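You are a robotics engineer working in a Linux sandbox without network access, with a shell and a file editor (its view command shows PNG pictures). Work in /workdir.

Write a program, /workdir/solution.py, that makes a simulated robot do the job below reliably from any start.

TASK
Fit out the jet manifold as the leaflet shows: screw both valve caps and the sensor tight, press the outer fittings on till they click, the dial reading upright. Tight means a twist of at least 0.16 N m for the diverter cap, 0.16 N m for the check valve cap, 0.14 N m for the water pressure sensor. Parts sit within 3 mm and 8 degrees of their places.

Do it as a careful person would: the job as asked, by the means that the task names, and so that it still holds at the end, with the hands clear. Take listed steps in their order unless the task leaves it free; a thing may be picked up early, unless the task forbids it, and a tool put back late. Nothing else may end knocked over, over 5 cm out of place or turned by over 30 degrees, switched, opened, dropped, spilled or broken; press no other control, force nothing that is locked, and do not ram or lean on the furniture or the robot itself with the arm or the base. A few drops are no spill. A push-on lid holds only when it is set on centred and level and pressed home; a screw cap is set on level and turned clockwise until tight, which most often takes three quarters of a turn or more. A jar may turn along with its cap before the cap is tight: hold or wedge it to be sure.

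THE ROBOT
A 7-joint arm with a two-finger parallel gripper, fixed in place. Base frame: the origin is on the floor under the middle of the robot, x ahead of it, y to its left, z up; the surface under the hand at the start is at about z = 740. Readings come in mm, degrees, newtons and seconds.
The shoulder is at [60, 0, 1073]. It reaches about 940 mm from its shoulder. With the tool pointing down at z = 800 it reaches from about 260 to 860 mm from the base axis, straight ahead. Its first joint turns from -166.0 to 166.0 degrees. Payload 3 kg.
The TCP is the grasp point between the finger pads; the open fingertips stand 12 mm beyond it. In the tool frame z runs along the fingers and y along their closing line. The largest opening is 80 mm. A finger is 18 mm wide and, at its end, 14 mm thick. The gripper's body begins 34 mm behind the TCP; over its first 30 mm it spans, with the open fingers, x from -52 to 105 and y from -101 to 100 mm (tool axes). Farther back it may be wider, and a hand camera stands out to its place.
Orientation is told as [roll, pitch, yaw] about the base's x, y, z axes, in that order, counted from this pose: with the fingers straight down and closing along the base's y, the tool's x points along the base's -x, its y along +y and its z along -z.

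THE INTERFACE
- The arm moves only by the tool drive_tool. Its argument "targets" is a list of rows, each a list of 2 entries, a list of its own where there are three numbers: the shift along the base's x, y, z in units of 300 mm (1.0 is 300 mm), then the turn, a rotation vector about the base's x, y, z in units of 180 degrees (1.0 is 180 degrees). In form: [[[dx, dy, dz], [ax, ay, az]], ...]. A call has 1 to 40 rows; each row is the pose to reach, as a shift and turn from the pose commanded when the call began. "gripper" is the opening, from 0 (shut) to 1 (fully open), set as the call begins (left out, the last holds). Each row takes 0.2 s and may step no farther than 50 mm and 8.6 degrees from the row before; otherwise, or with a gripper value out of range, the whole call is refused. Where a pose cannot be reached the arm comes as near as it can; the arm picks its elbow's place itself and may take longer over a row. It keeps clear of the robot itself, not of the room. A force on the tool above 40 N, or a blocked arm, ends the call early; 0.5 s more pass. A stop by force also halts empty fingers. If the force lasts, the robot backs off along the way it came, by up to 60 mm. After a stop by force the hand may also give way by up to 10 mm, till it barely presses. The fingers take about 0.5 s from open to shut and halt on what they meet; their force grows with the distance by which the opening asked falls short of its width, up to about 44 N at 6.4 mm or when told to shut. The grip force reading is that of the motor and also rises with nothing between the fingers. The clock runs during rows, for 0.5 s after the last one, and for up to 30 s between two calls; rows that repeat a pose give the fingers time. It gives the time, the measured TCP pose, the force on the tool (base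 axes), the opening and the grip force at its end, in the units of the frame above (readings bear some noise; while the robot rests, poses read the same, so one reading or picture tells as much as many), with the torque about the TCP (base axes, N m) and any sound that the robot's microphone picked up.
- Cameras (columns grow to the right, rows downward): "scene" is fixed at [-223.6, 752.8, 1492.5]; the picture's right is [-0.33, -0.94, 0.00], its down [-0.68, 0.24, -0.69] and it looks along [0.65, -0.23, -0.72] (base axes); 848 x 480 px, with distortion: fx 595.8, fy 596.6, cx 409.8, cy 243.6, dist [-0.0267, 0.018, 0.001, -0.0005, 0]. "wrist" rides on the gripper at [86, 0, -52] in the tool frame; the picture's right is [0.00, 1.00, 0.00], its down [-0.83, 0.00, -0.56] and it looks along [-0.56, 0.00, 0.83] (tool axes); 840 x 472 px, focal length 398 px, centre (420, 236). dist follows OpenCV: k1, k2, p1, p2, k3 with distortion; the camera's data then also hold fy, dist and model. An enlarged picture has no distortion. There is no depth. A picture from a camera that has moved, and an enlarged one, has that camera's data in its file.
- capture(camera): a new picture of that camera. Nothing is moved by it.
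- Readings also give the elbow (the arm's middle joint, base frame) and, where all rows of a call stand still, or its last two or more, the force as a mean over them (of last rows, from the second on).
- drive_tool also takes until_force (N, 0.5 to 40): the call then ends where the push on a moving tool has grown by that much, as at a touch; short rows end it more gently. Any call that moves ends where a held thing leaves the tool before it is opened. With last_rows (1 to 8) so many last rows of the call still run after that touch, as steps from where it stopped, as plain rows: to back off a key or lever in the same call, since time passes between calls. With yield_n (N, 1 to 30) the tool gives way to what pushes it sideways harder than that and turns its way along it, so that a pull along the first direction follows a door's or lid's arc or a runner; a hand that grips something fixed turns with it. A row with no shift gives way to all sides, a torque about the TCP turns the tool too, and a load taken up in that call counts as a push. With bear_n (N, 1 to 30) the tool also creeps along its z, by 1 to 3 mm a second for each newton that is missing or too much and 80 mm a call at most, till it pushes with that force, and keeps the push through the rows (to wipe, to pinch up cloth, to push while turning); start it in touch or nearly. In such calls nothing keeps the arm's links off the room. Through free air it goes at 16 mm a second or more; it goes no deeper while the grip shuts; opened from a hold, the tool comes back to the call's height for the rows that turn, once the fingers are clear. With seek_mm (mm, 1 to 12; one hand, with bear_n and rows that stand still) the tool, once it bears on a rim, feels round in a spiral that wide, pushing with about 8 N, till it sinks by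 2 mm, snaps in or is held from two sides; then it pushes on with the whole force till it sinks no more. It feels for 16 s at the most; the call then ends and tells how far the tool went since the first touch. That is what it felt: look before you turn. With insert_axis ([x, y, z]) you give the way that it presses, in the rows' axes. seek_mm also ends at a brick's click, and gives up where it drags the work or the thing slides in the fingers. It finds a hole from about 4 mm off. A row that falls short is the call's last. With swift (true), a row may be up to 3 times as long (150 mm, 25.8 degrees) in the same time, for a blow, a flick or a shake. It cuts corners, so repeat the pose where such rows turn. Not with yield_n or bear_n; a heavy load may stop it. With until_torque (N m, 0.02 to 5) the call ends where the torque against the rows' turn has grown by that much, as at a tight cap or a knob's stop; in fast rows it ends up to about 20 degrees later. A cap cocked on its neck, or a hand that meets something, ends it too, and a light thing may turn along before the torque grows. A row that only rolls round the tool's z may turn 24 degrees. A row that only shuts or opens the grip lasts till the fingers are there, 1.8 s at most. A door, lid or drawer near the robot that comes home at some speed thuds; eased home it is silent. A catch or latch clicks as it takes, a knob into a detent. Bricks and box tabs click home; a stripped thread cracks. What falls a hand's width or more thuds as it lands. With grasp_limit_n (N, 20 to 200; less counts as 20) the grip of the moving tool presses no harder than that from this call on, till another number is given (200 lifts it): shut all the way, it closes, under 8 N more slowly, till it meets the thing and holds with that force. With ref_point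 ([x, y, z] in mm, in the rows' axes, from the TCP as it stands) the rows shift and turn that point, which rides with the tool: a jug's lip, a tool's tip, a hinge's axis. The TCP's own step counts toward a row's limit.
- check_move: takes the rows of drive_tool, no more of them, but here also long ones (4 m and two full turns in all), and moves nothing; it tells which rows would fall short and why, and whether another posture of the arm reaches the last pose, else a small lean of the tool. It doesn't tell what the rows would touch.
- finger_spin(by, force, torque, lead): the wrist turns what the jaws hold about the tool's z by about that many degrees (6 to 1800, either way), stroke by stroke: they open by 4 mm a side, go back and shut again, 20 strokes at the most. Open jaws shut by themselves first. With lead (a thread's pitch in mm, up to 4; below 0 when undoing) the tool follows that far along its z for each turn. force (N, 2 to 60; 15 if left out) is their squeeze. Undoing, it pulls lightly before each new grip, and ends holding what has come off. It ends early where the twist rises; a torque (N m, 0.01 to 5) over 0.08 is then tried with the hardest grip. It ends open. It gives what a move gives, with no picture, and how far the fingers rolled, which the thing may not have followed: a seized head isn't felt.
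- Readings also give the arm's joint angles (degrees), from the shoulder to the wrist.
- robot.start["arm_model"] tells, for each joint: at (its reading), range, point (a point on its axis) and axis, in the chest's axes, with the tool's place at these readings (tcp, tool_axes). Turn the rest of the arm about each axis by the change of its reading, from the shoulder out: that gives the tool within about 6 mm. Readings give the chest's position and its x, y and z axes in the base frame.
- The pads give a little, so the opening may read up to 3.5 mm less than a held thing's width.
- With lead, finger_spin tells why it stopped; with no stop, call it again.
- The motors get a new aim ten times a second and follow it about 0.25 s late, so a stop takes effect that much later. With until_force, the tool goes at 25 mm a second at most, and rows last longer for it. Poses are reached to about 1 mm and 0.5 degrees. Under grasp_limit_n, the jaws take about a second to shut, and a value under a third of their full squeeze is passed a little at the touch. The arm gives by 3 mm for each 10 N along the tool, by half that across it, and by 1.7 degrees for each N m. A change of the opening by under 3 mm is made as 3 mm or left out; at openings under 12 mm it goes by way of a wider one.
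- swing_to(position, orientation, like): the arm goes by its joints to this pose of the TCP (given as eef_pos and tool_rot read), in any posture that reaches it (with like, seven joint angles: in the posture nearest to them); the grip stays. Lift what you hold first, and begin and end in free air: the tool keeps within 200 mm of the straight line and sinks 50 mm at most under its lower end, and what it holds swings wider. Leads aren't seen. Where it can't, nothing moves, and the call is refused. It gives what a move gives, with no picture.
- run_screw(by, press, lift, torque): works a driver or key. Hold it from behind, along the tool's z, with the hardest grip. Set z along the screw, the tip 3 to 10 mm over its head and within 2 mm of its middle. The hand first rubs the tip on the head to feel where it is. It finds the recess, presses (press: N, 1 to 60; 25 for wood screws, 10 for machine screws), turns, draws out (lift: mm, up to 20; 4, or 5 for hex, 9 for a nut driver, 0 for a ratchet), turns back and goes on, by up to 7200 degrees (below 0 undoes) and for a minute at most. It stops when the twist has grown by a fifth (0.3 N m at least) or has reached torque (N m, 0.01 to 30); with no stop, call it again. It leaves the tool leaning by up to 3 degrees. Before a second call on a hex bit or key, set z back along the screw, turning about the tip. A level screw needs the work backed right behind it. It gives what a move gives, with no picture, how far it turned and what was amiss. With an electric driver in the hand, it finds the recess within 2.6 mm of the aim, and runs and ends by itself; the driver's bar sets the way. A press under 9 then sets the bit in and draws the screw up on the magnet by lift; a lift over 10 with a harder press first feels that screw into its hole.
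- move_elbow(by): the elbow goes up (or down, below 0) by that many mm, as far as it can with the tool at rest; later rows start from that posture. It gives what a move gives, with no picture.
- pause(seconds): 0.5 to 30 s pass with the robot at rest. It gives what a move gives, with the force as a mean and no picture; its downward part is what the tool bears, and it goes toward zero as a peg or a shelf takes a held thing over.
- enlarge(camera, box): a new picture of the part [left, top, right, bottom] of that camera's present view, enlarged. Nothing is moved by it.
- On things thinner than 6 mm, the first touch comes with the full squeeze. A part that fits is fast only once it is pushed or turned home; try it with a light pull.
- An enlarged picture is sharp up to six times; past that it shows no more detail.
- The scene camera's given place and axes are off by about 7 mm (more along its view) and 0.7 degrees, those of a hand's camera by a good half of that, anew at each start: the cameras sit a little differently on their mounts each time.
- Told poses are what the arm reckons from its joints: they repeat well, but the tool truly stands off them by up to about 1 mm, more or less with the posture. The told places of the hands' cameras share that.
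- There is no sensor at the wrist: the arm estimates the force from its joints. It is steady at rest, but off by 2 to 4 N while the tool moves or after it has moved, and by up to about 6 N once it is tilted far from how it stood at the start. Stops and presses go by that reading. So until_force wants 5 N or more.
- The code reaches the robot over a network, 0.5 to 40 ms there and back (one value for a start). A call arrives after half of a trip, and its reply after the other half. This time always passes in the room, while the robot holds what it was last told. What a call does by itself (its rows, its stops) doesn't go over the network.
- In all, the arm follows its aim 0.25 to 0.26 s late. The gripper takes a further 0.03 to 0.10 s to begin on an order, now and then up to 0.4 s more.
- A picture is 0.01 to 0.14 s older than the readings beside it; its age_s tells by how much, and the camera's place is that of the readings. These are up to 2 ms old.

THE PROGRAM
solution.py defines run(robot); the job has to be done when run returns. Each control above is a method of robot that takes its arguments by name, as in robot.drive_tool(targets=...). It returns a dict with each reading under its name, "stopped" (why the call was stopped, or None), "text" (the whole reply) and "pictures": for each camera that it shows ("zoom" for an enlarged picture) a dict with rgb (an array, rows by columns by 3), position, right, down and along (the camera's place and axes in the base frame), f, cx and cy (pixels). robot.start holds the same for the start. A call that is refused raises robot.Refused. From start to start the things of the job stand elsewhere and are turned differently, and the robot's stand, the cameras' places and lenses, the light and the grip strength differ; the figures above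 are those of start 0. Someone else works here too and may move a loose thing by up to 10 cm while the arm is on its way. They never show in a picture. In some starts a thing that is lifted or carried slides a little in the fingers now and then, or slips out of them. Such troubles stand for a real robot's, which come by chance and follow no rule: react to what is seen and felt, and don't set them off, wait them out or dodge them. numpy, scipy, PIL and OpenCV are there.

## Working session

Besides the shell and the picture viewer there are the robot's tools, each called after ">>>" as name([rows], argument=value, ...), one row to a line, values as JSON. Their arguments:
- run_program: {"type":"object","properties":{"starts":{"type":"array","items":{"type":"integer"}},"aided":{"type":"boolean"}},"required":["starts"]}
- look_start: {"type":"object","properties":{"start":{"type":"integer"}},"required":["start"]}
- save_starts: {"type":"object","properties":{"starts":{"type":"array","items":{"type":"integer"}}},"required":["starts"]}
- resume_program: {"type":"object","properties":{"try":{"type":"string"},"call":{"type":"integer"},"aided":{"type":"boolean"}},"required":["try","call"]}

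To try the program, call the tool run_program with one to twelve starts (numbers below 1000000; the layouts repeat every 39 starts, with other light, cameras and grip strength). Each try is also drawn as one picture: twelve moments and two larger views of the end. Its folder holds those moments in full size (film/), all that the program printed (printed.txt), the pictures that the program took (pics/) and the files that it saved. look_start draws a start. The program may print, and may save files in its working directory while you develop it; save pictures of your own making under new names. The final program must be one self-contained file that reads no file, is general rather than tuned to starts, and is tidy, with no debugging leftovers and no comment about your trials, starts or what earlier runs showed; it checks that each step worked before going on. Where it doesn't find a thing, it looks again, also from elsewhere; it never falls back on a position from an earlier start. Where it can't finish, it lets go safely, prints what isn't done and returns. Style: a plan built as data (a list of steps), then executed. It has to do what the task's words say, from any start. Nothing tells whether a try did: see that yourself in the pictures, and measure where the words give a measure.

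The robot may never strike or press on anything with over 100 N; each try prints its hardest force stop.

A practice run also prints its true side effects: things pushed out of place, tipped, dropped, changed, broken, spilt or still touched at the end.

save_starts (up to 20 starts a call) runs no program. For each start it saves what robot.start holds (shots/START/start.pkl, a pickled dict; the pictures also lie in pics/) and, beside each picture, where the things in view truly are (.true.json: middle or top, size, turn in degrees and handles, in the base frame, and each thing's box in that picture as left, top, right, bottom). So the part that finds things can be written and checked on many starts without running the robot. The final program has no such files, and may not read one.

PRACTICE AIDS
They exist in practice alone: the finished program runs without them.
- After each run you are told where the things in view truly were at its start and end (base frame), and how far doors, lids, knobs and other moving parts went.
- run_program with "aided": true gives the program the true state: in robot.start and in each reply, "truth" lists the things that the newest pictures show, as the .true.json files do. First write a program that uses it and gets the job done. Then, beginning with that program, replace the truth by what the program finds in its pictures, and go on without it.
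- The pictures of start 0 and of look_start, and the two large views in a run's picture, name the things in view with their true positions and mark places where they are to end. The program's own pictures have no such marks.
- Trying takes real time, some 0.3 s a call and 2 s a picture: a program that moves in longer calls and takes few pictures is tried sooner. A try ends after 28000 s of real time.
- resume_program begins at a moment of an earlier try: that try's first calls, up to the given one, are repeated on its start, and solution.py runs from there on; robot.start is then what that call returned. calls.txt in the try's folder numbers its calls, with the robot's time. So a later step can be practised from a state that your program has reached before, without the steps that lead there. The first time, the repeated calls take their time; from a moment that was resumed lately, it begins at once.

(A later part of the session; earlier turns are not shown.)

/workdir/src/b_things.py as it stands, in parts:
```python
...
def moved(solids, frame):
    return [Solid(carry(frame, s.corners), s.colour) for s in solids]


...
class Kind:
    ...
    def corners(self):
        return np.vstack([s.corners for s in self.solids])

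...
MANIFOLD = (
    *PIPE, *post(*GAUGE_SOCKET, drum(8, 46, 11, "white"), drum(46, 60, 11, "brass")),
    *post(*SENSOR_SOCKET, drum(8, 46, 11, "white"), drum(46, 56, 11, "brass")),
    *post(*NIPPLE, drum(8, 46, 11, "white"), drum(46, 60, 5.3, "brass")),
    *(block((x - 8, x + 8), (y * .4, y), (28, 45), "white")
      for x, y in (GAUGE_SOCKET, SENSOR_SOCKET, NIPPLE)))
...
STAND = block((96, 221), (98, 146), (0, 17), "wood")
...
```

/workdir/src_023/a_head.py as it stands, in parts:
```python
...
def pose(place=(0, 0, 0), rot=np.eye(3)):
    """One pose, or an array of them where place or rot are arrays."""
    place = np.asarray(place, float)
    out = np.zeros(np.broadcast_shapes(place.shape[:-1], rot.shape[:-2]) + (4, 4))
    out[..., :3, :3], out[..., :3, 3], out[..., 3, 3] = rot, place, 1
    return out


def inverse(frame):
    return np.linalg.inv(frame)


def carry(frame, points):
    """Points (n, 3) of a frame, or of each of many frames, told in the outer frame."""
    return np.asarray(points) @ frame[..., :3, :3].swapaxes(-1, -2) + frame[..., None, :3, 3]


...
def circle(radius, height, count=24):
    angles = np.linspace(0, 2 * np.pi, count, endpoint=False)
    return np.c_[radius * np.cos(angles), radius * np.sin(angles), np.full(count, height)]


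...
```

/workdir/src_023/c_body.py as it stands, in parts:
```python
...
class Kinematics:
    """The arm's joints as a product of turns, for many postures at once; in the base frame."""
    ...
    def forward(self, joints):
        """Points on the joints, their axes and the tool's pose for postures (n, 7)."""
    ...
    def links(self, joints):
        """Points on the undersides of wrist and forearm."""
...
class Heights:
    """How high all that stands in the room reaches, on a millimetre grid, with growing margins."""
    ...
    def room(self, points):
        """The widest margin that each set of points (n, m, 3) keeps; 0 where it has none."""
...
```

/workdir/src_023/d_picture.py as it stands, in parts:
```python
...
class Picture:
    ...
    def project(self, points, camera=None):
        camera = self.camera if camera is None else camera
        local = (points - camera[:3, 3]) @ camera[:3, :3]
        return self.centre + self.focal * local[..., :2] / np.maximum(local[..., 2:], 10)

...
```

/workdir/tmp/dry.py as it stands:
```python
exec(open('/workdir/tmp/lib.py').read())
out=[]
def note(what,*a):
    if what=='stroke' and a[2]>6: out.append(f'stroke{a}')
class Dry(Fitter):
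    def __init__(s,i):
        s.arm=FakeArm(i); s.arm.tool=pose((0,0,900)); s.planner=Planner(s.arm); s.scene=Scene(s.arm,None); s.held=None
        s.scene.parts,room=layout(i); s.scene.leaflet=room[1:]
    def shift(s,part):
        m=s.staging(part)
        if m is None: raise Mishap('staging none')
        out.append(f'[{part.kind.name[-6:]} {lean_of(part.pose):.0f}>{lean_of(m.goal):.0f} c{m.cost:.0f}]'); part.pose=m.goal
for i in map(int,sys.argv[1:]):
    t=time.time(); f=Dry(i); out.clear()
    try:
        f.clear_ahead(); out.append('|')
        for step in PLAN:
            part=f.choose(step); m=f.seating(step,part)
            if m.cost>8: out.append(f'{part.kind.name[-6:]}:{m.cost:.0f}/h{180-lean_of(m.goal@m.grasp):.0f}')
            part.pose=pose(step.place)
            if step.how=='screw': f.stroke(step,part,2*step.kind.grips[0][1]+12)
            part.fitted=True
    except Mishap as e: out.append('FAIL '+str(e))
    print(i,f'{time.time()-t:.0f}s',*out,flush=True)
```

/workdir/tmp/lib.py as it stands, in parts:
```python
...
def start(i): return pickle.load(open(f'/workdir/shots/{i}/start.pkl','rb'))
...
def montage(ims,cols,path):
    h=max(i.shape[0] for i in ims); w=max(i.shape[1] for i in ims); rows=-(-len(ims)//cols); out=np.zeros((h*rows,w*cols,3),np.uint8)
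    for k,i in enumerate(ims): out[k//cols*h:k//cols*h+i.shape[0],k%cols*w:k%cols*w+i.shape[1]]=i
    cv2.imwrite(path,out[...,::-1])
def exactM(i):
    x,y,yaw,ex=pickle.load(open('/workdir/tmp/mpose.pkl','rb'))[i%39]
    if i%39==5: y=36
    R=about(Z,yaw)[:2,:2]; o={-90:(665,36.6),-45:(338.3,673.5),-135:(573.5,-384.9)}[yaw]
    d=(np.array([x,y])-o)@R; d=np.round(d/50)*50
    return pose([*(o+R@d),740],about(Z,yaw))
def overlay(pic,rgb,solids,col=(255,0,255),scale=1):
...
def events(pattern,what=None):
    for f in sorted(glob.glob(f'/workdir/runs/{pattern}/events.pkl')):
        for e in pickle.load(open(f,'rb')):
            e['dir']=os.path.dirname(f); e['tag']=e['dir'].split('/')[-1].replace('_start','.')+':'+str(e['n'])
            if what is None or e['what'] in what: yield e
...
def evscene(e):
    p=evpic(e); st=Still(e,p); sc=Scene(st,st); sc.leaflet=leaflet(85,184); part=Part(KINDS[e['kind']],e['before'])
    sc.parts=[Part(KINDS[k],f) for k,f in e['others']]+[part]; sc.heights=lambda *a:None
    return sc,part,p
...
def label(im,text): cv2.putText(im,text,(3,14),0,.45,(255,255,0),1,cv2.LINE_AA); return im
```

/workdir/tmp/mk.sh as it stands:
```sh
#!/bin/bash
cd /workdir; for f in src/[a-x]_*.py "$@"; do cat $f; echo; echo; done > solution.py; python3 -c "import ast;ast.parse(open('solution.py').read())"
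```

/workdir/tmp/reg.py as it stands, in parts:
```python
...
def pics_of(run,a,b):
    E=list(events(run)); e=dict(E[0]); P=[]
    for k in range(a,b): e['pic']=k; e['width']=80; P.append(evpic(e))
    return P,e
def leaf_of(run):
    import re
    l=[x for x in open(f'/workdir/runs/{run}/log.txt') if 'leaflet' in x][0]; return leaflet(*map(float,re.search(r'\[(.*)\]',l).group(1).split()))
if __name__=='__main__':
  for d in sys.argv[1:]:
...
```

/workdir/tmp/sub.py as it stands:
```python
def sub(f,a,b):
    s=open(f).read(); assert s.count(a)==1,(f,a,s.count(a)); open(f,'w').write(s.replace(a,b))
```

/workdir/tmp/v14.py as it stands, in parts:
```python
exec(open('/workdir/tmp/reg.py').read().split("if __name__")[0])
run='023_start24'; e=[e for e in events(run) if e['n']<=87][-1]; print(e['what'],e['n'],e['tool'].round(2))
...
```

```bash
cd /workdir; python3 - <<'EOF'
exec(open('tmp/sub.py').read())
sub('tmp/lib.py',"def exactM(i):\n","def exactM(i):\n    if i%39==15: return next(events('022_start15'))['frame']\n")
EOF
python3 tmp/dry.py 15; tmp/mk.sh dev/log.py; grep -c DROP solution.py
```

```text
15 91s [sensor 90>90 c9] | [e barb 96>96 c6] [e barb 96>96 c8] [topper 90>90 c4] [e barb 96>96 c10]
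0
```

>>> run_program(starts=[6,7,8,9,10,13,15,18,23], aided=true)

```text
start 6: the program ran to its end; ended at 1191 s after 663 calls; force stops 0; side effects: none; picture: runs/024_start6/film.png
truly, at the start (base frame, mm): diverter gate middle [668.0, 383.0, 778.0], turned -34.0 degrees; stem gland middle [506.0, 164.0, 751.0], turned 40.0 degrees; check valve poppet middle [490.0, 415.0, 763.0], turned 158.0 degrees; coil spring middle [422.0, 183.0, 759.0], turned 148.0 degrees; diverter cap middle [711.0, 25.0, 748.0], turned 106.0 degrees; valve handwheel middle [786.0, 432.0, 752.0], turned 146.0 degrees; check valve cap middle [565.0, 376.0, 755.0], turned -34.0 degrees; hose barb middle [547.0, -2.0, 751.0], turned 141.0 degrees; hose barb middle [710.0, -79.0, 751.0], turned 177.0 degrees; hose barb middle [549.0, 91.0, 751.0], turned -75.0 degrees; blanking stopper middle [502.0, -87.0, 752.0], turned -96.0 degrees; pressure gauge middle [744.0, 225.0, 760.0], turned 97.0 degrees; water pressure sensor middle [784.0, 333.0, 755.0], turned 86.0 degrees; drain cap middle [583.0, 272.0, 750.0], turned 168.0 degrees
truly, at the end (base frame, mm): stem gland middle [665.0, 286.0, 811.0], turned 54.0 degrees; diverter cap middle [665.0, 286.0, 808.0], turned -117.0 degrees; check valve cap middle [665.0, 222.0, 815.0], turned 28.0 degrees; hose barb middle [665.0, 144.0, 824.0], turned -150.0 degrees; hose barb middle [665.0, 178.0, 824.0], turned -150.0 degrees; hose barb middle [665.0, 76.0, 824.0], turned 149.0 degrees; blanking stopper middle [665.0, 110.0, 816.0], turned -150.0 degrees; pressure gauge middle [717.0, 161.0, 806.0], turned -92.0 degrees; water pressure sensor middle [615.0, 127.0, 811.0], turned 166.0 degrees; drain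 cap middle [615.0, 76.0, 796.0], turned -177.0 degrees; gauge stand middle [787.0, 128.0, 748.0], turned -90.0 degrees; small capacitor middle [545.0, -147.0, 772.0], turned -90.0 degrees; capacitor boot middle [535.0, -210.0, 751.0], turned -90.0 degrees; manifold leaflet middle [944.0, 218.0, 873.0], turned -90.0 degrees
truly, parts that move: bench grinder switch turns from -7 (shut) to 7 (open) degrees: -7 at the start, -7 to -7 on the way, -7 at the end
hose barb: the hose barb is not where it was
fitted 14 cpu 128

start 7: the program ran to its end; ended at 1365 s after 756 calls; force stops 0; side effects: none; picture: runs/024_start7/film.png
truly, at the start (base frame, mm): diverter gate middle [584.0, -127.0, 778.0], turned -144.0 degrees; stem gland middle [647.0, 161.0, 751.0], turned -15.0 degrees; check valve poppet middle [574.0, 122.0, 763.0], turned -73.0 degrees; coil spring middle [839.0, 139.0, 759.0], turned 118.0 degrees; diverter cap middle [506.0, -292.0, 748.0], turned -9.0 degrees; valve handwheel middle [749.0, 119.0, 752.0], turned -125.0 degrees; check valve cap middle [827.0, 13.0, 755.0], turned -141.0 degrees; hose barb middle [776.0, 220.0, 751.0], turned -7.0 degrees; hose barb middle [575.0, -228.0, 751.0], turned -175.0 degrees; hose barb middle [769.0, -211.0, 751.0], turned 104.0 degrees; blanking stopper middle [459.0, 110.0, 752.0], turned -80.0 degrees; pressure gauge middle [802.0, -122.0, 760.0], turned -40.0 degrees; water pressure sensor middle [737.0, -337.0, 755.0], turned 27.0 degrees; drain cap middle [625.0, -25.0, 750.0], turned -163.0 degrees
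truly, at the end (base frame, mm): diverter cap middle [715.0, 36.0, 808.0], turned 67.0 degrees; check valve cap middle [715.0, -28.0, 815.0], turned -19.0 degrees; hose barb middle [715.0, -106.0, 824.0], turned -151.0 degrees; hose barb middle [715.0, -72.0, 824.0], turned -149.0 degrees; hose barb middle [715.0, -174.0, 824.0], turned 120.0 degrees; blanking stopper middle [715.0, -140.0, 816.0], turned -145.0 degrees; pressure gauge middle [767.0, -89.0, 806.0], turned -91.0 degrees; water pressure sensor middle [665.0, -123.0, 811.0], turned -143.0 degrees; drain cap middle [665.0, -174.0, 796.0], turned -133.0 degrees; gauge stand middle [837.0, -122.0, 748.0], turned -90.0 degrees; small capacitor middle [595.0, -397.0, 772.0], turned -90.0 degrees; capacitor boot middle [585.0, -460.0, 751.0], turned -90.0 degrees; manifold leaflet middle [994.0, -32.0, 873.0], turned -90.0 degrees; water slinger middle [585.0, -522.0, 745.0], turned -90.0 degrees; brass shaft sleeve middle [633.0, -589.0, 746.0], turned -90.0 degrees; stud spacer middle [686.0, -589.0, 745.0], turned -90.0 degrees
truly, parts that move: bench grinder wheels turns from 0 (shut) to 180 (open) degrees: 0 at the start, 0 to 0 on the way, 0 at the end
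diverter gate: stopped in row 3: the held thing left the tool; the commanded pose is now the measured one
valve handwheel: stopped in row 8: the arm was blocked (forearm on something outside); the commanded pose is now the measured one
fitted 14 cpu 165

start 8: the program ran to its end; ended at 1073 s after 539 calls; force stops 0; side effects: none; picture: runs/024_start8/film.png
truly, at the start (base frame, mm): diverter gate middle [383.0, 158.0, 778.0], turned -148.0 degrees; stem gland middle [654.0, 234.0, 751.0], turned 53.0 degrees; check valve poppet middle [527.0, 235.0, 763.0], turned 11.0 degrees; coil spring middle [783.0, 21.0, 759.0], turned 158.0 degrees; diverter cap middle [650.0, -181.0, 748.0], turned -134.0 degrees; valve handwheel middle [570.0, 13.0, 752.0], turned -80.0 degrees; check valve cap middle [558.0, 144.0, 755.0], turned -123.0 degrees; hose barb middle [433.0, 31.0, 751.0], turned 65.0 degrees; hose barb middle [448.0, -143.0, 751.0], turned 74.0 degrees; hose barb middle [539.0, -257.0, 751.0], turned -132.0 degrees; blanking stopper middle [421.0, -67.0, 752.0], turned 84.0 degrees; pressure gauge middle [803.0, 155.0, 760.0], turned -32.0 degrees; water pressure sensor middle [531.0, -99.0, 755.0], turned -149.0 degrees; drain cap middle [750.0, -291.0, 750.0], turned 112.0 degrees; small capacitor middle [545.0, -347.0, 772.0], turned -90.0 degrees
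truly, at the end (base frame, mm): stem gland middle [665.0, 86.0, 811.0], turned 173.0 degrees; diverter cap middle [665.0, 86.0, 808.0], turned -72.0 degrees; valve handwheel middle [665.0, 86.0, 836.0], turned 88.0 degrees; check valve cap middle [665.0, 22.0, 815.0], turned -46.0 degrees; hose barb middle [665.0, -22.0, 824.0], turned 150.0 degrees; hose barb middle [665.0, -56.0, 824.0], turned -151.0 degrees; hose barb middle [665.0, -124.0, 824.0], turned 147.0 degrees; blanking stopper middle [665.0, -90.0, 816.0], turned -165.0 degrees; pressure gauge middle [717.0, -39.0, 806.0], turned -92.0 degrees; water pressure sensor middle [615.0, -73.0, 811.0], turned -144.0 degrees; drain cap middle [615.0, -124.0, 796.0], turned -128.0 degrees; gauge stand middle [787.0, -72.0, 748.0], turned -90.0 degrees; small capacitor middle [545.0, -347.0, 772.0], turned -90.0 degrees; capacitor boot middle [535.0, -410.0, 751.0], turned -90.0 degrees; manifold leaflet middle [944.0, 18.0, 873.0], turned -90.0 degrees; water slinger middle [535.0, -472.0, 745.0], turned -90.0 degrees
truly, parts that move: bench grinder wheels turns from 0 (shut) to 180 (open) degrees: 0 at the start, 0 to 0 on the way, 0 at the end
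fitted 14 cpu 75

start 9: the program ran to its end; ended at 1692 s after 906 calls; force stops 0; side effects: none; picture: runs/024_start9/film.png
truly, at the start (base frame, mm): diverter gate middle [666.0, -291.0, 778.0], turned 40.0 degrees; stem gland middle [726.0, -340.0, 751.0], turned -43.0 degrees; check valve poppet middle [585.0, -268.0, 763.0], turned 105.0 degrees; coil spring middle [655.0, -454.0, 759.0], turned -151.0 degrees; diverter cap middle [310.0, -543.0, 748.0], turned -166.0 degrees; valve handwheel middle [494.0, -244.0, 752.0], turned -25.0 degrees; check valve cap middle [387.0, -300.0, 755.0], turned 2.0 degrees; hose barb middle [331.0, -445.0, 751.0], turned 38.0 degrees; hose barb middle [519.0, -170.0, 751.0], turned 17.0 degrees; hose barb middle [303.0, -337.0, 751.0], turned 0.0 degrees; blanking stopper middle [415.0, -402.0, 752.0], turned 111.0 degrees; pressure gauge middle [277.0, -402.0, 760.0], turned 43.0 degrees; water pressure sensor middle [540.0, -322.0, 763.0], turned 154.0 degrees; drain cap middle [383.0, -203.0, 750.0], turned 41.0 degrees
truly, at the end (base frame, mm): diverter cap middle [566.0, -374.0, 808.0], turned -179.0 degrees; check valve cap middle [521.0, -419.0, 815.0], turned -116.0 degrees; hose barb middle [418.0, -523.0, 824.0], turned 164.0 degrees; hose barb middle [490.0, -450.0, 824.0], turned 166.0 degrees; hose barb middle [466.0, -474.0, 824.0], turned 164.0 degrees; blanking stopper middle [442.0, -499.0, 816.0], turned -165.0 degrees; pressure gauge middle [515.0, -499.0, 806.0], turned -132.0 degrees; water pressure sensor middle [419.0, -451.0, 811.0], turned -165.0 degrees; drain cap middle [383.0, -487.0, 796.0], turned -123.0 degrees; gauge stand middle [541.0, -572.0,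 748.0], turned -135.0 degrees; small capacitor middle [175.0, -595.0, 772.0], turned -135.0 degrees; manifold leaflet middle [705.0, -619.0, 873.0], turned -135.0 degrees
truly, parts that move: bench grinder switch turns from -7 (shut) to 7 (open) degrees: -7 at the start, -7 to -7 on the way, -7 at the end
diverter gate: stopped in row 7: the force on the tool changed by as much as was asked; the commanded pose now lies on the row's line, as far along as the tool got
diverter gate: stopped in row 8: the force on the tool changed by as much as was asked; the commanded pose now lies on the row's line, as far along as the tool got
diverter gate: the fingers missed the water pressure sensor
diverter gate: the water pressure sensor is not where it was
diverter gate: the water pressure sensor is not where it was
fitted 14 cpu 302

start 10: the program ran to its end; ended at 1141 s after 609 calls; force stops 0; side effects: none; picture: runs/024_start10/film.png
truly, at the start (base frame, mm): diverter gate middle [479.0, 170.0, 778.0], turned -119.0 degrees; stem gland middle [598.0, 199.0, 751.0], turned 64.0 degrees; check valve poppet middle [574.0, 275.0, 763.0], turned -145.0 degrees; coil spring middle [612.0, 326.0, 759.0], turned -142.0 degrees; diverter cap middle [639.0, -43.0, 748.0], turned 34.0 degrees; valve handwheel middle [846.0, 280.0, 752.0], turned -47.0 degrees; check valve cap middle [470.0, 27.0, 755.0], turned 168.0 degrees; hose barb middle [712.0, 346.0, 751.0], turned -21.0 degrees; hose barb middle [516.0, 353.0, 751.0], turned -46.0 degrees; hose barb middle [854.0, -85.0, 751.0], turned 26.0 degrees; blanking stopper middle [727.0, -23.0, 752.0], turned 65.0 degrees; pressure gauge middle [792.0, 357.0, 760.0], turned -159.0 degrees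; water pressure sensor middle [498.0, -113.0, 755.0], turned -13.0 degrees; drain cap middle [776.0, -100.0, 750.0], turned 101.0 degrees; small capacitor middle [595.0, -197.0, 772.0], turned -90.0 degrees; capacitor boot middle [585.0, -260.0, 751.0], turned -90.0 degrees
truly, at the end (base frame, mm): stem gland middle [715.0, 236.0, 811.0], turned 139.0 degrees; diverter cap middle [715.0, 236.0, 808.0], turned 35.0 degrees; valve handwheel middle [715.0, 236.0, 836.0], turned 135.0 degrees; check valve cap middle [715.0, 172.0, 815.0], turned -131.0 degrees; hose barb middle [715.0, 26.0, 824.0], turned 121.0 degrees; hose barb middle [715.0, 128.0, 824.0], turned -150.0 degrees; hose barb middle [715.0, 94.0, 824.0], turned -151.0 degrees; blanking stopper middle [715.0, 60.0, 816.0], turned 149.0 degrees; pressure gauge middle [767.0, 111.0, 806.0], turned -90.0 degrees; water pressure sensor middle [665.0, 77.0, 811.0], turned 155.0 degrees; drain cap middle [665.0, 26.0, 796.0], turned -139.0 degrees; gauge stand middle [837.0, 78.0, 748.0], turned -90.0 degrees; small capacitor middle [595.0, -197.0, 772.0], turned -90.0 degrees; capacitor boot middle [585.0, -260.0, 751.0], turned -90.0 degrees; manifold leaflet middle [994.0, 168.0, 873.0], turned -90.0 degrees
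fitted 14 cpu 119

start 13: the program ran to its end; ended at 1260 s after 661 calls; force stops 0; side effects: none; picture: runs/024_start13/film.png
truly, at the start (base frame, mm): diverter gate middle [248.0, 621.0, 778.0], turned 144.0 degrees; stem gland middle [374.0, 769.0, 751.0], turned 134.0 degrees; check valve poppet middle [305.0, 652.0, 763.0], turned -154.0 degrees; coil spring middle [355.0, 702.0, 759.0], turned -156.0 degrees; diverter cap middle [448.0, 243.0, 748.0], turned -10.0 degrees; valve handwheel middle [417.0, 721.0, 752.0], turned -29.0 degrees; check valve cap middle [238.0, 429.0, 755.0], turned -122.0 degrees; hose barb middle [491.0, 686.0, 751.0], turned -36.0 degrees; hose barb middle [356.0, 514.0, 751.0], turned -118.0 degrees; hose barb middle [543.0, 324.0, 751.0], turned -131.0 degrees; blanking stopper middle [377.0, 358.0, 752.0], turned -20.0 degrees; pressure gauge middle [673.0, 468.0, 760.0], turned 171.0 degrees; water pressure sensor middle [314.0, 381.0, 755.0], turned 100.0 degrees; drain cap middle [597.0, 433.0, 750.0], turned 162.0 degrees
truly, at the end (base frame, mm): diverter cap middle [409.0, 602.0, 808.0], turned 156.0 degrees; check valve cap middle [455.0, 557.0, 815.0], turned 2.0 degrees; hose barb middle [510.0, 501.0, 824.0], turned -105.0 degrees; hose barb middle [486.0, 525.0, 824.0], turned -105.0 degrees; hose barb middle [558.0, 453.0, 824.0], turned -166.0 degrees; blanking stopper middle [534.0, 477.0, 816.0], turned -105.0 degrees; pressure gauge middle [534.0, 550.0, 806.0], turned -44.0 degrees; water pressure sensor middle [486.0, 454.0, 811.0], turned -76.0 degrees; drain cap middle [522.0, 418.0, 796.0], turned 117.0 degrees; gauge stand middle [607.0, 576.0, 748.0], turned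 -45.0 degrees; small capacitor middle [631.0, 211.0, 772.0], turned -45.0 degrees; manifold leaflet middle [654.0, 751.0, 873.0], turned -45.0 degrees
truly, parts that move: bench grinder wheels turns from 0 (shut) to 180 (open) degrees: 0 at the start, 0 to 0 on the way, 0 at the end
fitted 14 cpu 156

start 15: the program ran to its end; ended at 1210 s after 630 calls; force stops 0; side effects: none; picture: runs/024_start15/film.png
truly, at the start (base frame, mm): diverter gate middle [177.0, 487.0, 778.0], turned 24.0 degrees; stem gland middle [286.0, 683.0, 751.0], turned -20.0 degrees; check valve poppet middle [187.0, 669.0, 763.0], turned -72.0 degrees; coil spring middle [438.0, 316.0, 759.0], turned -160.0 degrees; diverter cap middle [644.0, 377.0, 748.0], turned 172.0 degrees; valve handwheel middle [358.0, 757.0, 752.0], turned 165.0 degrees; check valve cap middle [275.0, 424.0, 755.0], turned -135.0 degrees; hose barb middle [266.0, 529.0, 751.0], turned -59.0 degrees; hose barb middle [487.0, 392.0, 751.0], turned 103.0 degrees; hose barb middle [406.0, 451.0, 751.0], turned -9.0 degrees; blanking stopper middle [534.0, 351.0, 752.0], turned -124.0 degrees; pressure gauge middle [596.0, 504.0, 760.0], turned -145.0 degrees; water pressure sensor middle [487.0, 692.0, 755.0], turned -93.0 degrees; drain cap middle [538.0, 452.0, 750.0], turned -164.0 degrees
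truly, at the end (base frame, mm): diverter cap middle [374.0, 637.0, 808.0], turned -157.0 degrees; check valve cap middle [419.0, 592.0, 815.0], turned 46.0 degrees; hose barb middle [450.0, 561.0, 824.0], turned -107.0 degrees; hose barb middle [522.0, 489.0, 824.0], turned 167.0 degrees; hose barb middle [474.0, 537.0, 824.0], turned -106.0 degrees; blanking stopper middle [498.0, 513.0, 816.0], turned -105.0 degrees; pressure gauge middle [499.0, 586.0, 806.0], turned -43.0 degrees; water pressure sensor middle [451.0, 489.0, 811.0], turned -120.0 degrees; drain cap middle [487.0, 453.0, 796.0], turned 137.0 degrees; gauge stand middle [572.0, 612.0, 748.0], turned -45.0 degrees; small capacitor middle [595.0, 246.0, 772.0], turned -45.0 degrees; capacitor boot middle [633.0, 195.0, 751.0], turned -45.0 degrees; manifold leaflet middle [617.0, 764.0, 873.0], turned -46.0 degrees; water slinger middle [677.0, 151.0, 745.0], turned -45.0 degrees; brass shaft sleeve middle [758.0, 137.0, 746.0], turned -45.0 degrees; stud spacer middle [795.0, 175.0, 745.0], turned -45.0 degrees
truly, parts that move: bench grinder switch turns from -7 (shut) to 7 (open) degrees: -7 at the start, -7 to -7 on the way, -7 at the end; bench grinder wheels turns from 0 (shut) to 180 (open) degrees: 0 at the start, 0 to 0 on the way, 0 at the end
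fitted 14 cpu 138

start 18: the program ran to its end; ended at 1605 s after 935 calls; force stops 0; side effects: none; picture: runs/024_start18/film.png
truly, at the start (base frame, mm): diverter gate middle [682.0, 228.0, 778.0], turned 47.0 degrees; stem gland middle [408.0, 218.0, 751.0], turned 98.0 degrees; check valve poppet middle [581.0, 271.0, 763.0], turned -2.0 degrees; coil spring middle [429.0, 315.0, 759.0], turned 44.0 degrees; diverter cap middle [748.0, -172.0, 748.0], turned -25.0 degrees; valve handwheel middle [756.0, 272.0, 752.0], turned 9.0 degrees; check valve cap middle [776.0, 106.0, 755.0], turned -27.0 degrees; hose barb middle [565.0, 151.0, 751.0], turned -2.0 degrees; hose barb middle [472.0, 232.0, 751.0], turned -25.0 degrees; hose barb middle [516.0, -203.0, 751.0], turned -2.0 degrees; blanking stopper middle [555.0, -28.0, 752.0], turned 38.0 degrees; pressure gauge middle [565.0, -135.0, 760.0], turned -91.0 degrees; water pressure sensor middle [451.0, -99.0, 755.0], turned 14.0 degrees; drain cap middle [620.0, -139.0, 750.0], turned -53.0 degrees
truly, at the end (base frame, mm): stem gland middle [665.0, 136.0, 811.0], turned 83.0 degrees; diverter cap middle [665.0, 136.0, 808.0], turned -83.0 degrees; valve handwheel middle [666.0, 136.0, 836.0], turned -135.0 degrees; check valve cap middle [665.0, 72.0, 815.0], turned 110.0 degrees; hose barb middle [665.0, 28.0, 824.0], turned -150.0 degrees; hose barb middle [665.0, -6.0, 824.0], turned -148.0 degrees; hose barb middle [665.0, -74.0, 824.0], turned 151.0 degrees; blanking stopper middle [665.0, -40.0, 816.0], turned -149.0 degrees; pressure gauge middle [717.0, 11.0, 806.0], turned -91.0 degrees; water pressure sensor middle [615.0, -23.0, 811.0], turned -144.0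 degrees; drain cap middle [615.0, -74.0, 796.0], turned -128.0 degrees; gauge stand middle [787.0, -22.0, 748.0], turned -90.0 degrees; small capacitor middle [545.0, -297.0, 772.0], turned -90.0 degrees; manifold leaflet middle [933.0, 61.0, 873.0], turned -93.0 degrees
truly, parts that move: bench grinder wheels turns from 0 (shut) to 180 (open) degrees: 0 at the start, 0 to 0 on the way, 0 at the end
check valve poppet: the check valve poppet is not where it was
coil spring: the arm has no clear way
coil spring: the arm has no clear way
coil spring: the arm has no clear way
coil spring: the arm has no clear way
coil spring: the arm has no clear way
pressure gauge: the pressure gauge is not seen to be home
fitted 14 cpu 200

start 23: the program ran to its end; ended at 1145 s after 617 calls; force stops 0; side effects: none; picture: runs/024_start23/film.png
truly, at the start (base frame, mm): diverter gate middle [344.0, 709.0, 778.0], turned -22.0 degrees; stem gland middle [237.0, 635.0, 751.0], turned 61.0 degrees; check valve poppet middle [236.0, 385.0, 763.0], turned -116.0 degrees; coil spring middle [450.0, 705.0, 759.0], turned -26.0 degrees; diverter cap middle [668.0, 379.0, 748.0], turned 81.0 degrees; valve handwheel middle [486.0, 662.0, 752.0], turned 137.0 degrees; check valve cap middle [323.0, 369.0, 755.0], turned -5.0 degrees; hose barb middle [403.0, 478.0, 751.0], turned 23.0 degrees; hose barb middle [216.0, 514.0, 751.0], turned 87.0 degrees; hose barb middle [504.0, 327.0, 751.0], turned 138.0 degrees; blanking stopper middle [386.0, 310.0, 752.0], turned 137.0 degrees; pressure gauge middle [595.0, 591.0, 760.0], turned 5.0 degrees; water pressure sensor middle [783.0, 434.0, 755.0], turned -146.0 degrees; drain cap middle [600.0, 426.0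, 750.0], turned -32.0 degrees
truly, at the end (base frame, mm): stem gland middle [409.0, 602.0, 811.0], turned -103.0 degrees; diverter cap middle [409.0, 602.0, 808.0], turned 69.0 degrees; valve handwheel middle [409.0, 603.0, 836.0], turned -90.0 degrees; check valve cap middle [455.0, 556.0, 815.0], turned 148.0 degrees; hose barb middle [510.0, 501.0, 824.0], turned -165.0 degrees; hose barb middle [486.0, 525.0, 824.0], turned -105.0 degrees; hose barb middle [558.0, 453.0, 824.0], turned -166.0 degrees; blanking stopper middle [534.0, 477.0, 816.0], turned -105.0 degrees; pressure gauge middle [535.0, 550.0, 806.0], turned -45.0 degrees; water pressure sensor middle [486.0, 454.0, 811.0], turned -103.0 degrees; drain cap middle [523.0, 418.0, 796.0], turned -106.0 degrees; gauge stand middle [643.0, 533.0, 748.0], turned -40.0 degrees; small capacitor middle [631.0, 211.0, 772.0], turned -45.0 degrees; manifold leaflet middle [694.0, 715.0, 873.0], turned -45.0 degrees
truly, parts that move: bench grinder wheels turns from 0 (shut) to 180 (open) degrees: 0 at the start, 0 to 0 on the way, 0 at the end
fitted 14 cpu 107
```

```bash
cd /workdir; echo == 7; grep -B7 -A4 "blocked" runs/024_start7/log.txt | cut -c1-200 | head -16; grep leaflet runs/024_start7/log.txt; echo == 18; grep -B3 -A1 "unclear" runs/024_start18/log.txt | cut -c1-220 | head -14;  grep -E "unclear|leaflet" runs/024_start18/log.txt | cut -c1-220; grep -B12 -A14 "not seen to be home" runs/024_start18/log.txt | cut -c1-170
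```

```text
== 7
189 364s p37 spun er cap at(0.2 1.2 74.1) h0  err(0.1 0.8 5.2) tilt 0/0 OFF 60.00 0.00
191 372s p37 spun er cap at(0.2 1.2 74.1) h0  err(0.1 0.8 5.1) tilt 0/0 OFF 60.00 0.00
193 388s p37 spun er cap at(0.2 1.2 74.1) h0  err(-0.5 0.7 6.1) tilt 0/0 OFF 42.00 1.00
195 400s p37 spun er cap at(0.2 1.2 74.1) h0  err(-0.6 0.6 6.1) tilt 0/0 OFF 2.00 1.00
199 406s p38 inspect er cap at(-0.3 0.0 68.1) h6  err(-0.4 -0.2 0.1) tilt 0/0 0.06 0.56 0.24
199 406s p38 choose valve handwheel [1.9]
204 412s p39 look dwheel at(-82.6 32.9 15.2) h24 moved(0.2 0.9 0.1)(0.0 0.0 0.0) err(-0.2 -1.5 -0.1) tilt 0/0 spin 0 0.45 0.46
206 415s p39 MISHAP stopped in row 8: the arm was blocked (forearm on something outside); the commanded pose is now the measured one
214 426s p40 inspect dwheel at(-0.1 0.1 99.5) h6  err(43.3 83.1 80.0) tilt 0/0 spin 10 OFF 0.23 0.33 -0.79
235 450s p47 stock 14 e barb(-186.9 58.4 11.9)err(-3.0 -0.4 -0.1) tilt 96/96 OFF
241 467s p49 examine dwheel at(-82.9 33.9 15.2) h2  err(-0.5 -0.2 0.0) tilt 0/0 spin 10 0.43 0.68 0.48 0.61 0.59
249 478s p51 examine topper at(-74.0 -257.8 12.2) h2  err(-0.5 -1.1 0.2) tilt 90/91 0.45 0.64 0.39 0.41
33 41s p11 leaflet [ 69. 183.  -0.] 0.65478927
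== 18
267 500s p50 look spring at(-179.9 -236.2 19.0) h30 moved(-0.4 0.3 0.2)(0.0 0.0 0.0) err(0.6 -0.2 -0.5) tilt 0/0 0.62 0.49
271 504s p51 reach spring at(-179.9 -236.3 19.3) h30  err(0.7 -0.2 -0.3) tilt 0/0 0.55 0.34
272 505s p51 shut spring at(-179.9 -236.3 19.3) h30  err(0.5 -1.2 -0.1) tilt 1/0 20.90 21.00
273 506s p51 unclear [[-177.0, -237.0, 350.0], [352.0, -278.0, 350.0]] [[-72.0, 56.0, 114.0, 144.0, -55.0, 45.0, 5.0], [-34.0, -8.0, -0.0, 123.0, 1.0, 95.0, -179.0]]
273 506s p51 MISHAP the arm has no clear way
278 510s p52 slid 0.37576953 0.37576953 [-0.5  0.   0.  -1. ]
278 510s p52 hover spring at(-180.0 -235.6 53.7) h30 moved(-0.0 0.0 0.2)(-0.0 0.4 0.0) err(0.4 -0.6 -0.7) tilt 1/0 0.57
278 510s p52 unclear [[-177.0, -237.0, 350.0], [353.0, -279.0, 350.0]] [[-73.0, 56.0, 113.0, 144.0, -54.0, 45.0, 5.0], [-39.0, -10.0, -1.0, 126.0, 12.0, 93.0, -158.0]]
285 522s p52 unclear [[-177.0, -236.0, 350.0], [51.0, -13.0, 350.0]] [[-73.0, 56.0, 113.0, 144.0, -54.0, 45.0, 5.0], [10.0, 6.0, -0.0, 109.0, -6.0, 62.0, 57.0]]
285 522s p52 MISHAP the arm has no clear way
290 526s p52 unclear [[-177.0, -236.0, 350.0], [59.0, -18.0, 350.0]] [[-73.0, 56.0, 113.0, 144.0, -54.0, 45.0, 5.0], [8.0, 4.0, -0.0, 112.0, -3.0, 58.0, 24.0]]
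290 526s p52 MISHAP the arm has no clear way
295 531s p52 unclear [[-177.0, -236.0, 350.0], [46.0, -5.0, 350.0]] [[-73.0, 56.0, 113.0, 144.0, -54.0, 45.0, 5.0], [11.0, 9.0, -1.0, 104.0, -6.0, 66.0, 88.0]]
295 531s p52 MISHAP the arm has no clear way
33 41s p11 leaflet [ 71. 173.  -3.] 0.6556722
273 506s p51 unclear [[-177.0, -237.0, 350.0], [352.0, -278.0, 350.0]] [[-72.0, 56.0, 114.0, 144.0, -55.0, 45.0, 5.0], [-34.0, -8.0, -0.0, 123.0, 1.0, 95.0, -179.0]]
278 510s p52 unclear [[-177.0, -237.0, 350.0], [353.0, -279.0, 350.0]] [[-73.0, 56.0, 113.0, 144.0, -54.0, 45.0, 5.0], [-39.0, -10.0, -1.0, 126.0, 12.0, 93.0, -158.0]]
285 522s p52 unclear [[-177.0, -236.0, 350.0], [51.0, -13.0, 350.0]] [[-73.0, 56.0, 113.0, 144.0, -54.0, 45.0, 5.0], [10.0, 6.0, -0.0, 109.0, -6.0, 62.0, 57.0]]
290 526s p52 unclear [[-177.0, -236.0, 350.0], [59.0, -18.0, 350.0]] [[-73.0, 56.0, 113.0, 144.0, -54.0, 45.0, 5.0], [8.0, 4.0, -0.0, 112.0, -3.0, 58.0, 24.0]]
295 531s p52 unclear [[-177.0, -236.0, 350.0], [46.0, -5.0, 350.0]] [[-73.0, 56.0, 113.0, 144.0, -54.0, 45.0, 5.0], [11.0, 9.0, -1.0, 104.0, -6.0, 66.0, 88.0]]
369 642s p72 unclear [[-177.0, -236.0, 350.0], [353.0, -279.0, 350.0]] [[-73.0, 56.0, 113.0, 144.0, -54.0, 45.0, 5.0], [-39.0, -10.0, -1.0, 126.0, 12.0, 93.0, -158.0]]
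374 646s p73 unclear [[-177.0, -236.0, 350.0], [353.0, -280.0, 350.0]] [[-73.0, 56.0, 113.0, 144.0, -54.0, 44.0, 5.0], [-42.0, -17.0, -2.0, 133.0, 22.0, 84.0, -136.0]]
716 1223s p127 choose pressure gauge [0.2]
720 1227s p128 look  gauge at(270.2 -99.4 29.1) h6 moved(-0.3 0.3 -0.0)(0.0 0.0 0.0) err(1.1 -0.8 0.1) tilt 0/0 spin -1 0.56 0.48
724 1231s p129 reach  gauge at(270.1 -99.3 29.4) h6  err(1.2 -0.8 0.3) tilt 0/0 spin -1 0.61 0.41
724 1231s p129 spin  gauge at(270.1 -99.3 29.4) h6 moved(0.0 0.0 0.0)(0.1 0.0 -1.0) err(1.2 -0.8 0.3) tilt 0/0 spin -2 0.56
725 1233s p129 shut  gauge at(270.1 -99.3 29.4) h6  err(1.2 0.2 0.3) tilt 0/0 spin -2 42.20 42.00
731 1240s p130 slid 0.26089782 0.26089782 [0.5 0.3 1.  0. ]
731 1240s p130 hover  gauge at(124.5 52.0 101.1) h6 moved(0.1 0.1 0.5)(-0.0 0.2 -0.0) err(0.4 -0.5 -0.0) tilt 0/0 spin -8 0.65
732 1241s p130 entry  gauge at(124.7 52.2 93.7) h6  err(0.6 -0.3 0.6) tilt 0/0 spin -8
733 1244s p130 touch  gauge at(125.0 52.4 76.6) h6  err(0.8 -0.0 0.5) tilt 0/0 spin -8 47.56 46.00 0.00
738 1248s p130 pressed 12.5 46.1 [-13.   1.  23.] 1
744 1256s p131 inspect  gauge at(125.0 51.6 75.7) h6  err(0.2 0.1 0.5) tilt 0/0 spin -0 0.63 0.62 0.38
747 1258s p132 inspect  gauge at(125.1 51.8 75.7) h6  err(-0.1 0.2 0.6) tilt 0/0 spin -1 0.71 0.58 0.13
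747 1258s p132 MISHAP the pressure gauge is not seen to be home
755 1267s p133 inspect  gauge at(124.8 51.9 75.4) h6  err(0.5 0.1 0.2) tilt 0/0 spin 1 0.32 0.58 0.42
776 1291s p140 stock 14
780 1298s p141 look  gauge at(124.4 52.6 75.4) h6 moved(-0.7 0.4 -0.1)(0.0 0.0 0.0) err(1.1 -0.6 0.3) tilt 0/0 spin 1 0.61 0.37
784 1302s p142 reach  gauge at(124.4 52.5 75.1) h6  err(1.0 -0.7 0.1) tilt 0/0 spin 1 0.60 0.41
784 1302s p142 spin  gauge at(124.4 52.5 75.1) h6 moved(0.0 0.0 0.0)(0.2 -0.0 -2.0) err(1.0 -0.7 0.1) tilt 0/0 spin -1 0.62
785 1304s p142 shut  gauge at(124.4 52.5 75.1) h6  err(1.0 -0.7 0.1) tilt 0/0 spin -1 41.90 42.00
786 1305s p142   ! drive_tool pop None
791 1308s p143 slid 0.32325444 0.32325444 [ 0.   0.3  1.  -1. ]
791 1308s p143 hover  gauge at(125.2 51.7 100.6) h6 moved(0.1 0.1 0.2)(0.0 -1.3 0.0) err(1.6 -0.7 -0.3) tilt 0/1 spin -1 0.63
792 1309s p143 entry  gauge at(125.4 51.8 92.9) h8  err(1.4 -0.4 -0.1) tilt 1/0 spin -1
793 1311s p143 touch  gauge at(124.7 52.2 86.7) h8  err(0.8 -0.2 -0.4) tilt 1/0 spin -1 57.63 46.00 0.00
794 1313s p143 touch  gauge at(124.6 53.3 76.6) h7  err(0.9 -0.3 -0.5) tilt 1/0 spin -1 47.53 46.00 0.00
798 1316s p143 pressed 10.0 46.0 [-6.  2. 18.] 1
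804 1324s p144 inspect  gauge at(124.9 51.6 75.6) h6  err(0.2 0.1 0.5) tilt 0/0 spin -0 0.59 0.64 0.39
```

```bash
cd /workdir; sed -n 3,62p runs/024_start9/log.txt | cut -c1-190 | grep -v slid
```

```text
33 43s p11 leaflet [ 76. 176.  -1.] 0.68195665
33 43s p11 stock 14
33 43s p11 ahead water pressure sensor
37 77s p12 look sensor at(-18.3 -51.5 23.1) h23 moved(0.2 0.8 0.2)(-0.1 -0.4 0.3) err(0.0 -0.5 0.0) tilt 90/90 0.67 0.41
39 80s p12 MISHAP stopped in row 7: the force on the tool changed by as much as was asked; the commanded pose now lies on the row's line, as far along as the tool got
47 94s p13 inspect r gate at(0.0 -0.0 41.7) h6  err(84.0 99.5 11.4) tilt 0/0 spin -5 OFF 0.01 0.26 -0.70
68 118s p20 stock 14
76 142s p22 examine r gate at(-129.4 12.4 21.7) h2  err(0.9 -0.2 0.5) tilt 0/0 spin 85 0.48 0.72 0.40
76 142s p22 ahead water pressure sensor
80 158s p23 look sensor at(-19.5 -51.0 23.0) h15 moved(-0.3 -0.1 0.1)(-0.1 -0.5 -0.4) err(0.8 -0.4 -0.3) tilt 90/89 0.63 0.38
82 162s p23 MISHAP stopped in row 8: the force on the tool changed by as much as was asked; the commanded pose now lies on the row's line, as far along as the tool got
90 171s p24 inspect r gate at(-0.0 0.1 94.0) h6  err(89.2 99.3 64.1) tilt 0/0 spin -5 OFF 52.26 0.36 -0.71
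111 195s p31 stock 14
119 218s p33 examine r gate at(-129.4 12.4 21.7) h2  err(0.9 -0.2 0.5) tilt 0/0 spin 85 0.47 0.71 0.39
119 218s p33 ahead water pressure sensor
124 238s p34 look sensor at(-19.7 -51.0 23.0) h18 moved(-0.8 0.3 0.3)(-0.2 -0.2 -0.2) err(0.6 -0.8 -0.3) tilt 90/89 0.61 0.34
128 242s p35 reach sensor at(-19.6 -51.0 23.2) h18  err(0.7 -0.8 -0.2) tilt 90/89 0.58 0.20
129 244s p35 shut sensor at(-19.6 -51.0 23.2) h18  err(-5.6 -5.7 1.2) tilt 90/89 OFF 16.10 30.00
129 244s p35 MISHAP the fingers missed the water pressure sensor
137 253s p36 inspect r gate at(0.0 -0.0 41.4) h6  err(84.0 99.4 11.5) tilt 0/0 spin -5 OFF -0.26 0.26 -0.69
158 277s p43 missing 0
182 323s p51 stock 14
190 352s p53 examine r gate at(-129.4 12.3 21.7) h2  err(1.0 -0.3 0.5) tilt 0/0 spin 85 0.49 0.74 0.40
196 360s p55 examine sensor at(-12.3 -45.0 23.1) h2  err(0.9 -0.6 0.1) tilt 90/90 0.60 0.81 0.40
196 360s p55 ahead water pressure sensor
200 379s p56 look sensor at(-11.7 -45.1 23.1) h15 moved(-0.0 0.6 -0.0)(0.1 -0.2 -0.4) err(-0.1 0.5 0.1) tilt 90/90 0.67 0.46
204 384s p57 reach sensor at(-11.7 -45.1 23.1) h15  err(-0.1 0.5 0.1) tilt 90/90 0.00 0.00
204 384s p57 MISHAP the water pressure sensor is not where it was
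212 397s p58 inspect r gate at(-0.0 -0.0 41.4) h6  err(84.1 99.2 11.5) tilt 0/0 spin -5 OFF -0.34 0.28 -0.70
233 420s p65 missing 0
257 466s p73 stock 14
265 493s p75 examine r gate at(-129.5 12.4 21.7) h2  err(1.0 -0.3 0.5) tilt 0/0 spin 85 0.49 0.72 0.39
265 493s p75 ahead water pressure sensor
269 510s p76 look sensor at(-11.6 -45.3 23.0) h23 moved(-0.2 1.2 -0.2)(-0.0 0.0 0.1) err(0.3 0.4 -0.0) tilt 90/89 0.68 0.47
273 514s p77 reach sensor at(-11.6 -45.4 23.0) h23  err(0.3 0.4 -0.0) tilt 90/90 0.00 0.00
273 514s p77 MISHAP the water pressure sensor is not where it was
281 527s p78 inspect r gate at(0.0 -0.0 41.5) h6  err(83.6 99.7 11.6) tilt 0/0 spin -5 OFF -0.22 0.28 -0.71
302 552s p85 missing 0
326 601s p93 stock 14
334 629s p95 examine r gate at(-129.4 12.2 21.7) h2  err(0.9 -0.4 0.5) tilt 0/0 spin 85 0.48 0.71 0.40
334 629s p95 ahead water pressure sensor
338 646s p96 look sensor at(-12.2 -45.0 23.1) h13 moved(-0.1 -0.3 0.0)(-0.0 -0.3 -0.2) err(0.1 -1.0 -0.0) tilt 90/89 0.63 0.28
342 650s p97 reach sensor at(-12.3 -45.0 23.4) h13  err(0.2 -1.1 0.2) tilt 90/89 0.62 0.20
343 651s p97 shut sensor at(-12.3 -45.0 23.4) h13  err(0.2 -1.1 0.2) tilt 90/89 29.80 30.00
349 659s p98 hover sensor at(349.9 -239.8 45.1) h11 moved(-0.1 0.0 0.0)(0.0 0.0 0.0) err(0.9 -0.5 -0.1) tilt 91/90 0.54
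351 662s p98 down sensor at(350.1 -239.6 15.7) h11  err(1.1 -0.2 0.5) tilt 91/90 0.69
354 666s p98 ahead blanking stopper
358 680s p99 look topper at(125.5 -85.8 12.3) h11 moved(-0.8 0.3 0.2)(0.4 -0.4 3.7) err(0.4 -1.3 0.0) tilt 85/89 0.58 0.41
362 684s p100 reach topper at(125.3 -85.9 12.8) h11  err(0.2 -1.5 0.5) tilt 85/88 0.60 0.28
363 686s p100 shut topper at(125.3 -85.9 12.8) h11  err(0.0 2.8 -1.0) tilt 78/88 38.10 36.00
369 692s p101 hover topper at(310.3 -160.3 42.5) h21 moved(-0.3 0.0 -0.5)(-0.0 -0.0 0.0) err(1.3 -0.2 -0.1) tilt 81/90 0.60
371 696s p101 down topper at(310.6 -160.1 13.4) h21  err(0.9 0.3 -0.3) tilt 81/90 1.21
374 699s p101 choose diverter gate [2.2]
379 707s p102 look r gate at(-129.5 11.5 21.7) h0 moved(-0.1 0.7 0.0)(0.0 0.0 0.0) err(1.0 -0.3 0.4) tilt 0/0 spin -1 0.54 0.40
383 711s p103 reach r gate at(-129.7 11.8 21.2) h0  err(1.2 -0.0 -0.0) tilt 0/0 spin -1 0.58 0.35
383 711s p103 spin r gate at(-129.7 11.8 21.2) h0 moved(0.0 -0.0 -0.0)(0.0 0.0 5.0) err(1.2 -0.0 -0.0) tilt 0/0 spin 4 0.04
384 713s p103 shut r gate at(-129.7 11.8 21.2) h0  err(1.2 -0.0 -1.0) tilt 0/0 spin -1 10.30 10.00
```

```bash
cd /workdir; cat > tmp/v15.py <<'EOF'
exec(open('/workdir/tmp/lib.py').read())
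ims=[]
for e in events('024_start9',('look','reach')):
    if e['n'] in (37,128,204,342):
        sc,part,p=evscene(e); im=p.rgb.copy(); overlay(p,im,moved(part.kind.solids,e['after'])); overlay(p,im,[s for s in MANIFOLD if s.corners[:,0].min()<30],(0,255,255))
        g=inverse(e['after'])@e['tool']; print(e['n'],e['width'],'axis',e['after'][:3,2].round(2),'tool y',e['tool'][:3,1].round(2),'z',e['tool'][:3,2].round(2),e['tool'][:3,3].round(1))
        ims.append(label(cv2.resize(im,None,fx=.8,fy=.8),str(e['n'])))
montage(ims,2,'/workdir/tmp/o.png')
EOF
python3 tmp/v15.py
```

```text
37 46.0 axis [-0.33  0.94 -0.  ] tool y [0.93 0.33 0.14] z [ 0.    0.38 -0.92] [-19.9 -79.4  94.9]
128 59.8 axis [-0.34  0.94  0.02] tool y [-0.99  0.01  0.11] z [-0.1   0.29 -0.95] [-13.2 -70.1  28.7]
204 46.0 axis [-0.02  1.   -0.01] tool y [1.   0.02 0.  ] z [-0.    0.26 -0.97] [-11.2 -44.3  28.9]
342 46.0 axis [-0.01  1.    0.02] tool y [-1.   -0.01  0.  ] z [-0.    0.22 -0.98] [-11.9 -44.2  29.3]
```

View /workdir/tmp/o.png

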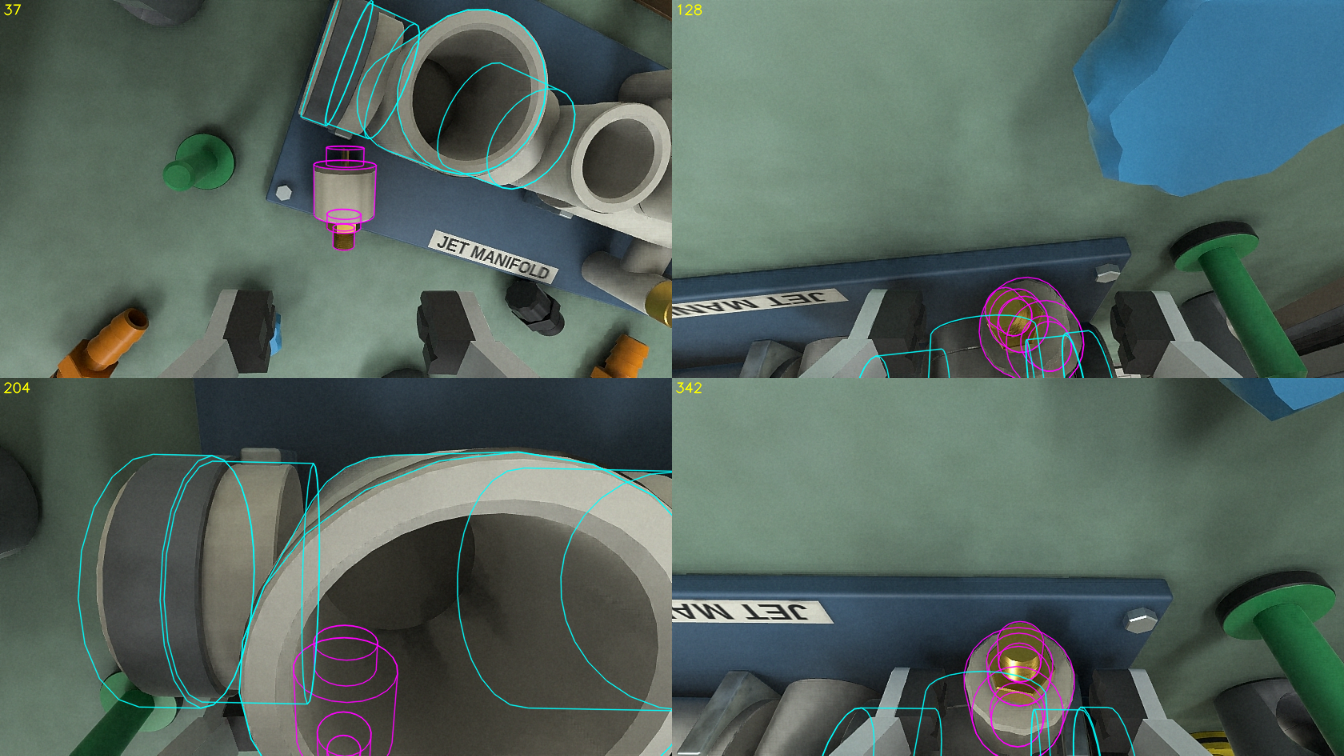

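```bash
cd /workdir; cat > tmp/v16.py <<'EOF'
exec(open('/workdir/tmp/reg.py').read().split("if __name__")[0])
P,e=pics_of('024_start8',1,12)
xs,ys=np.arange(-70,245,.25),np.arange(85,-85,-.25); G=np.dstack([*np.meshgrid(xs,ys),np.full((len(ys),len(xs)),10.)])
ims=[]
for k in (0,8):
    im=cv2.remap(P[k].rgb,np.float32(P[k].project(G)),None,cv2.INTER_CUBIC)
    for x in range(-60,241,20): cv2.putText(im,str(x),(int((x+70)*4)-10,12),0,.4,(255,255,0)); cv2.line(im,(int((x+70)*4),15),(int((x+70)*4),25),(255,255,0))
    for y in range(-80,81,20): cv2.putText(im,str(y),(0,int((85-y)*4)+4),0,.4,(255,255,0))
    for x in (-43,219):
        for y in (-61,61): cv2.circle(im,(int((x+70)*4),int((85-y)*4)),20,(255,0,255))
    ims.append(im)
montage(ims,1,'/workdir/tmp/o.png')
EOF
python3 tmp/v16.py
cat > tmp/v17.py <<'EOF'
exec(open('/workdir/tmp/reg.py').read().split("if __name__")[0])
run='024_start7'; e=[e for e in events(run) if e['n']==204][0]; print(e['tool'].round(2))
K=Kinematics(start(7)); local=inverse(e['frame']); H=Heights([STAND,*leaf_of(run)])
T=np.stack([e['tool']@pose(Z*d) for d in (0,35,70)]); J,ok=K.inverse(e['frame']@T); print(J.round(),ok)
pts,ax,_=K.forward(J); print(carry(local,pts[-1]).round()); print(H.room(carry(local,K.links(J))))
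EOF
python3 tmp/v17.py; ls runs/024_start7/film | head -3
```

```text
[[   0.9     0.17    0.4  -113.34]
 [   0.16   -0.99    0.07   27.77]
 [   0.41   -0.     -0.91   85.18]
 [   0.      0.      0.      1.  ]]
[[ 25.  47. -10.  87. -21.  52. -68.]
 [ 24.  50. -11.  86. -21.  49. -68.]
 [ 23.  54. -11.  85. -21.  46. -68.]] [ True  True  True]
[[  36. -655.  333.]
 [  36. -655.  333.]
 [ -66. -421.  519.]
 [ -70. -371.  454.]
 [-125.  -58.  223.]
 [-125.  -58.  223.]
 [-125.   26.  113.]]
[16. 16. 16.]
00_0s.png
01_38s.png
02_104s.png
```

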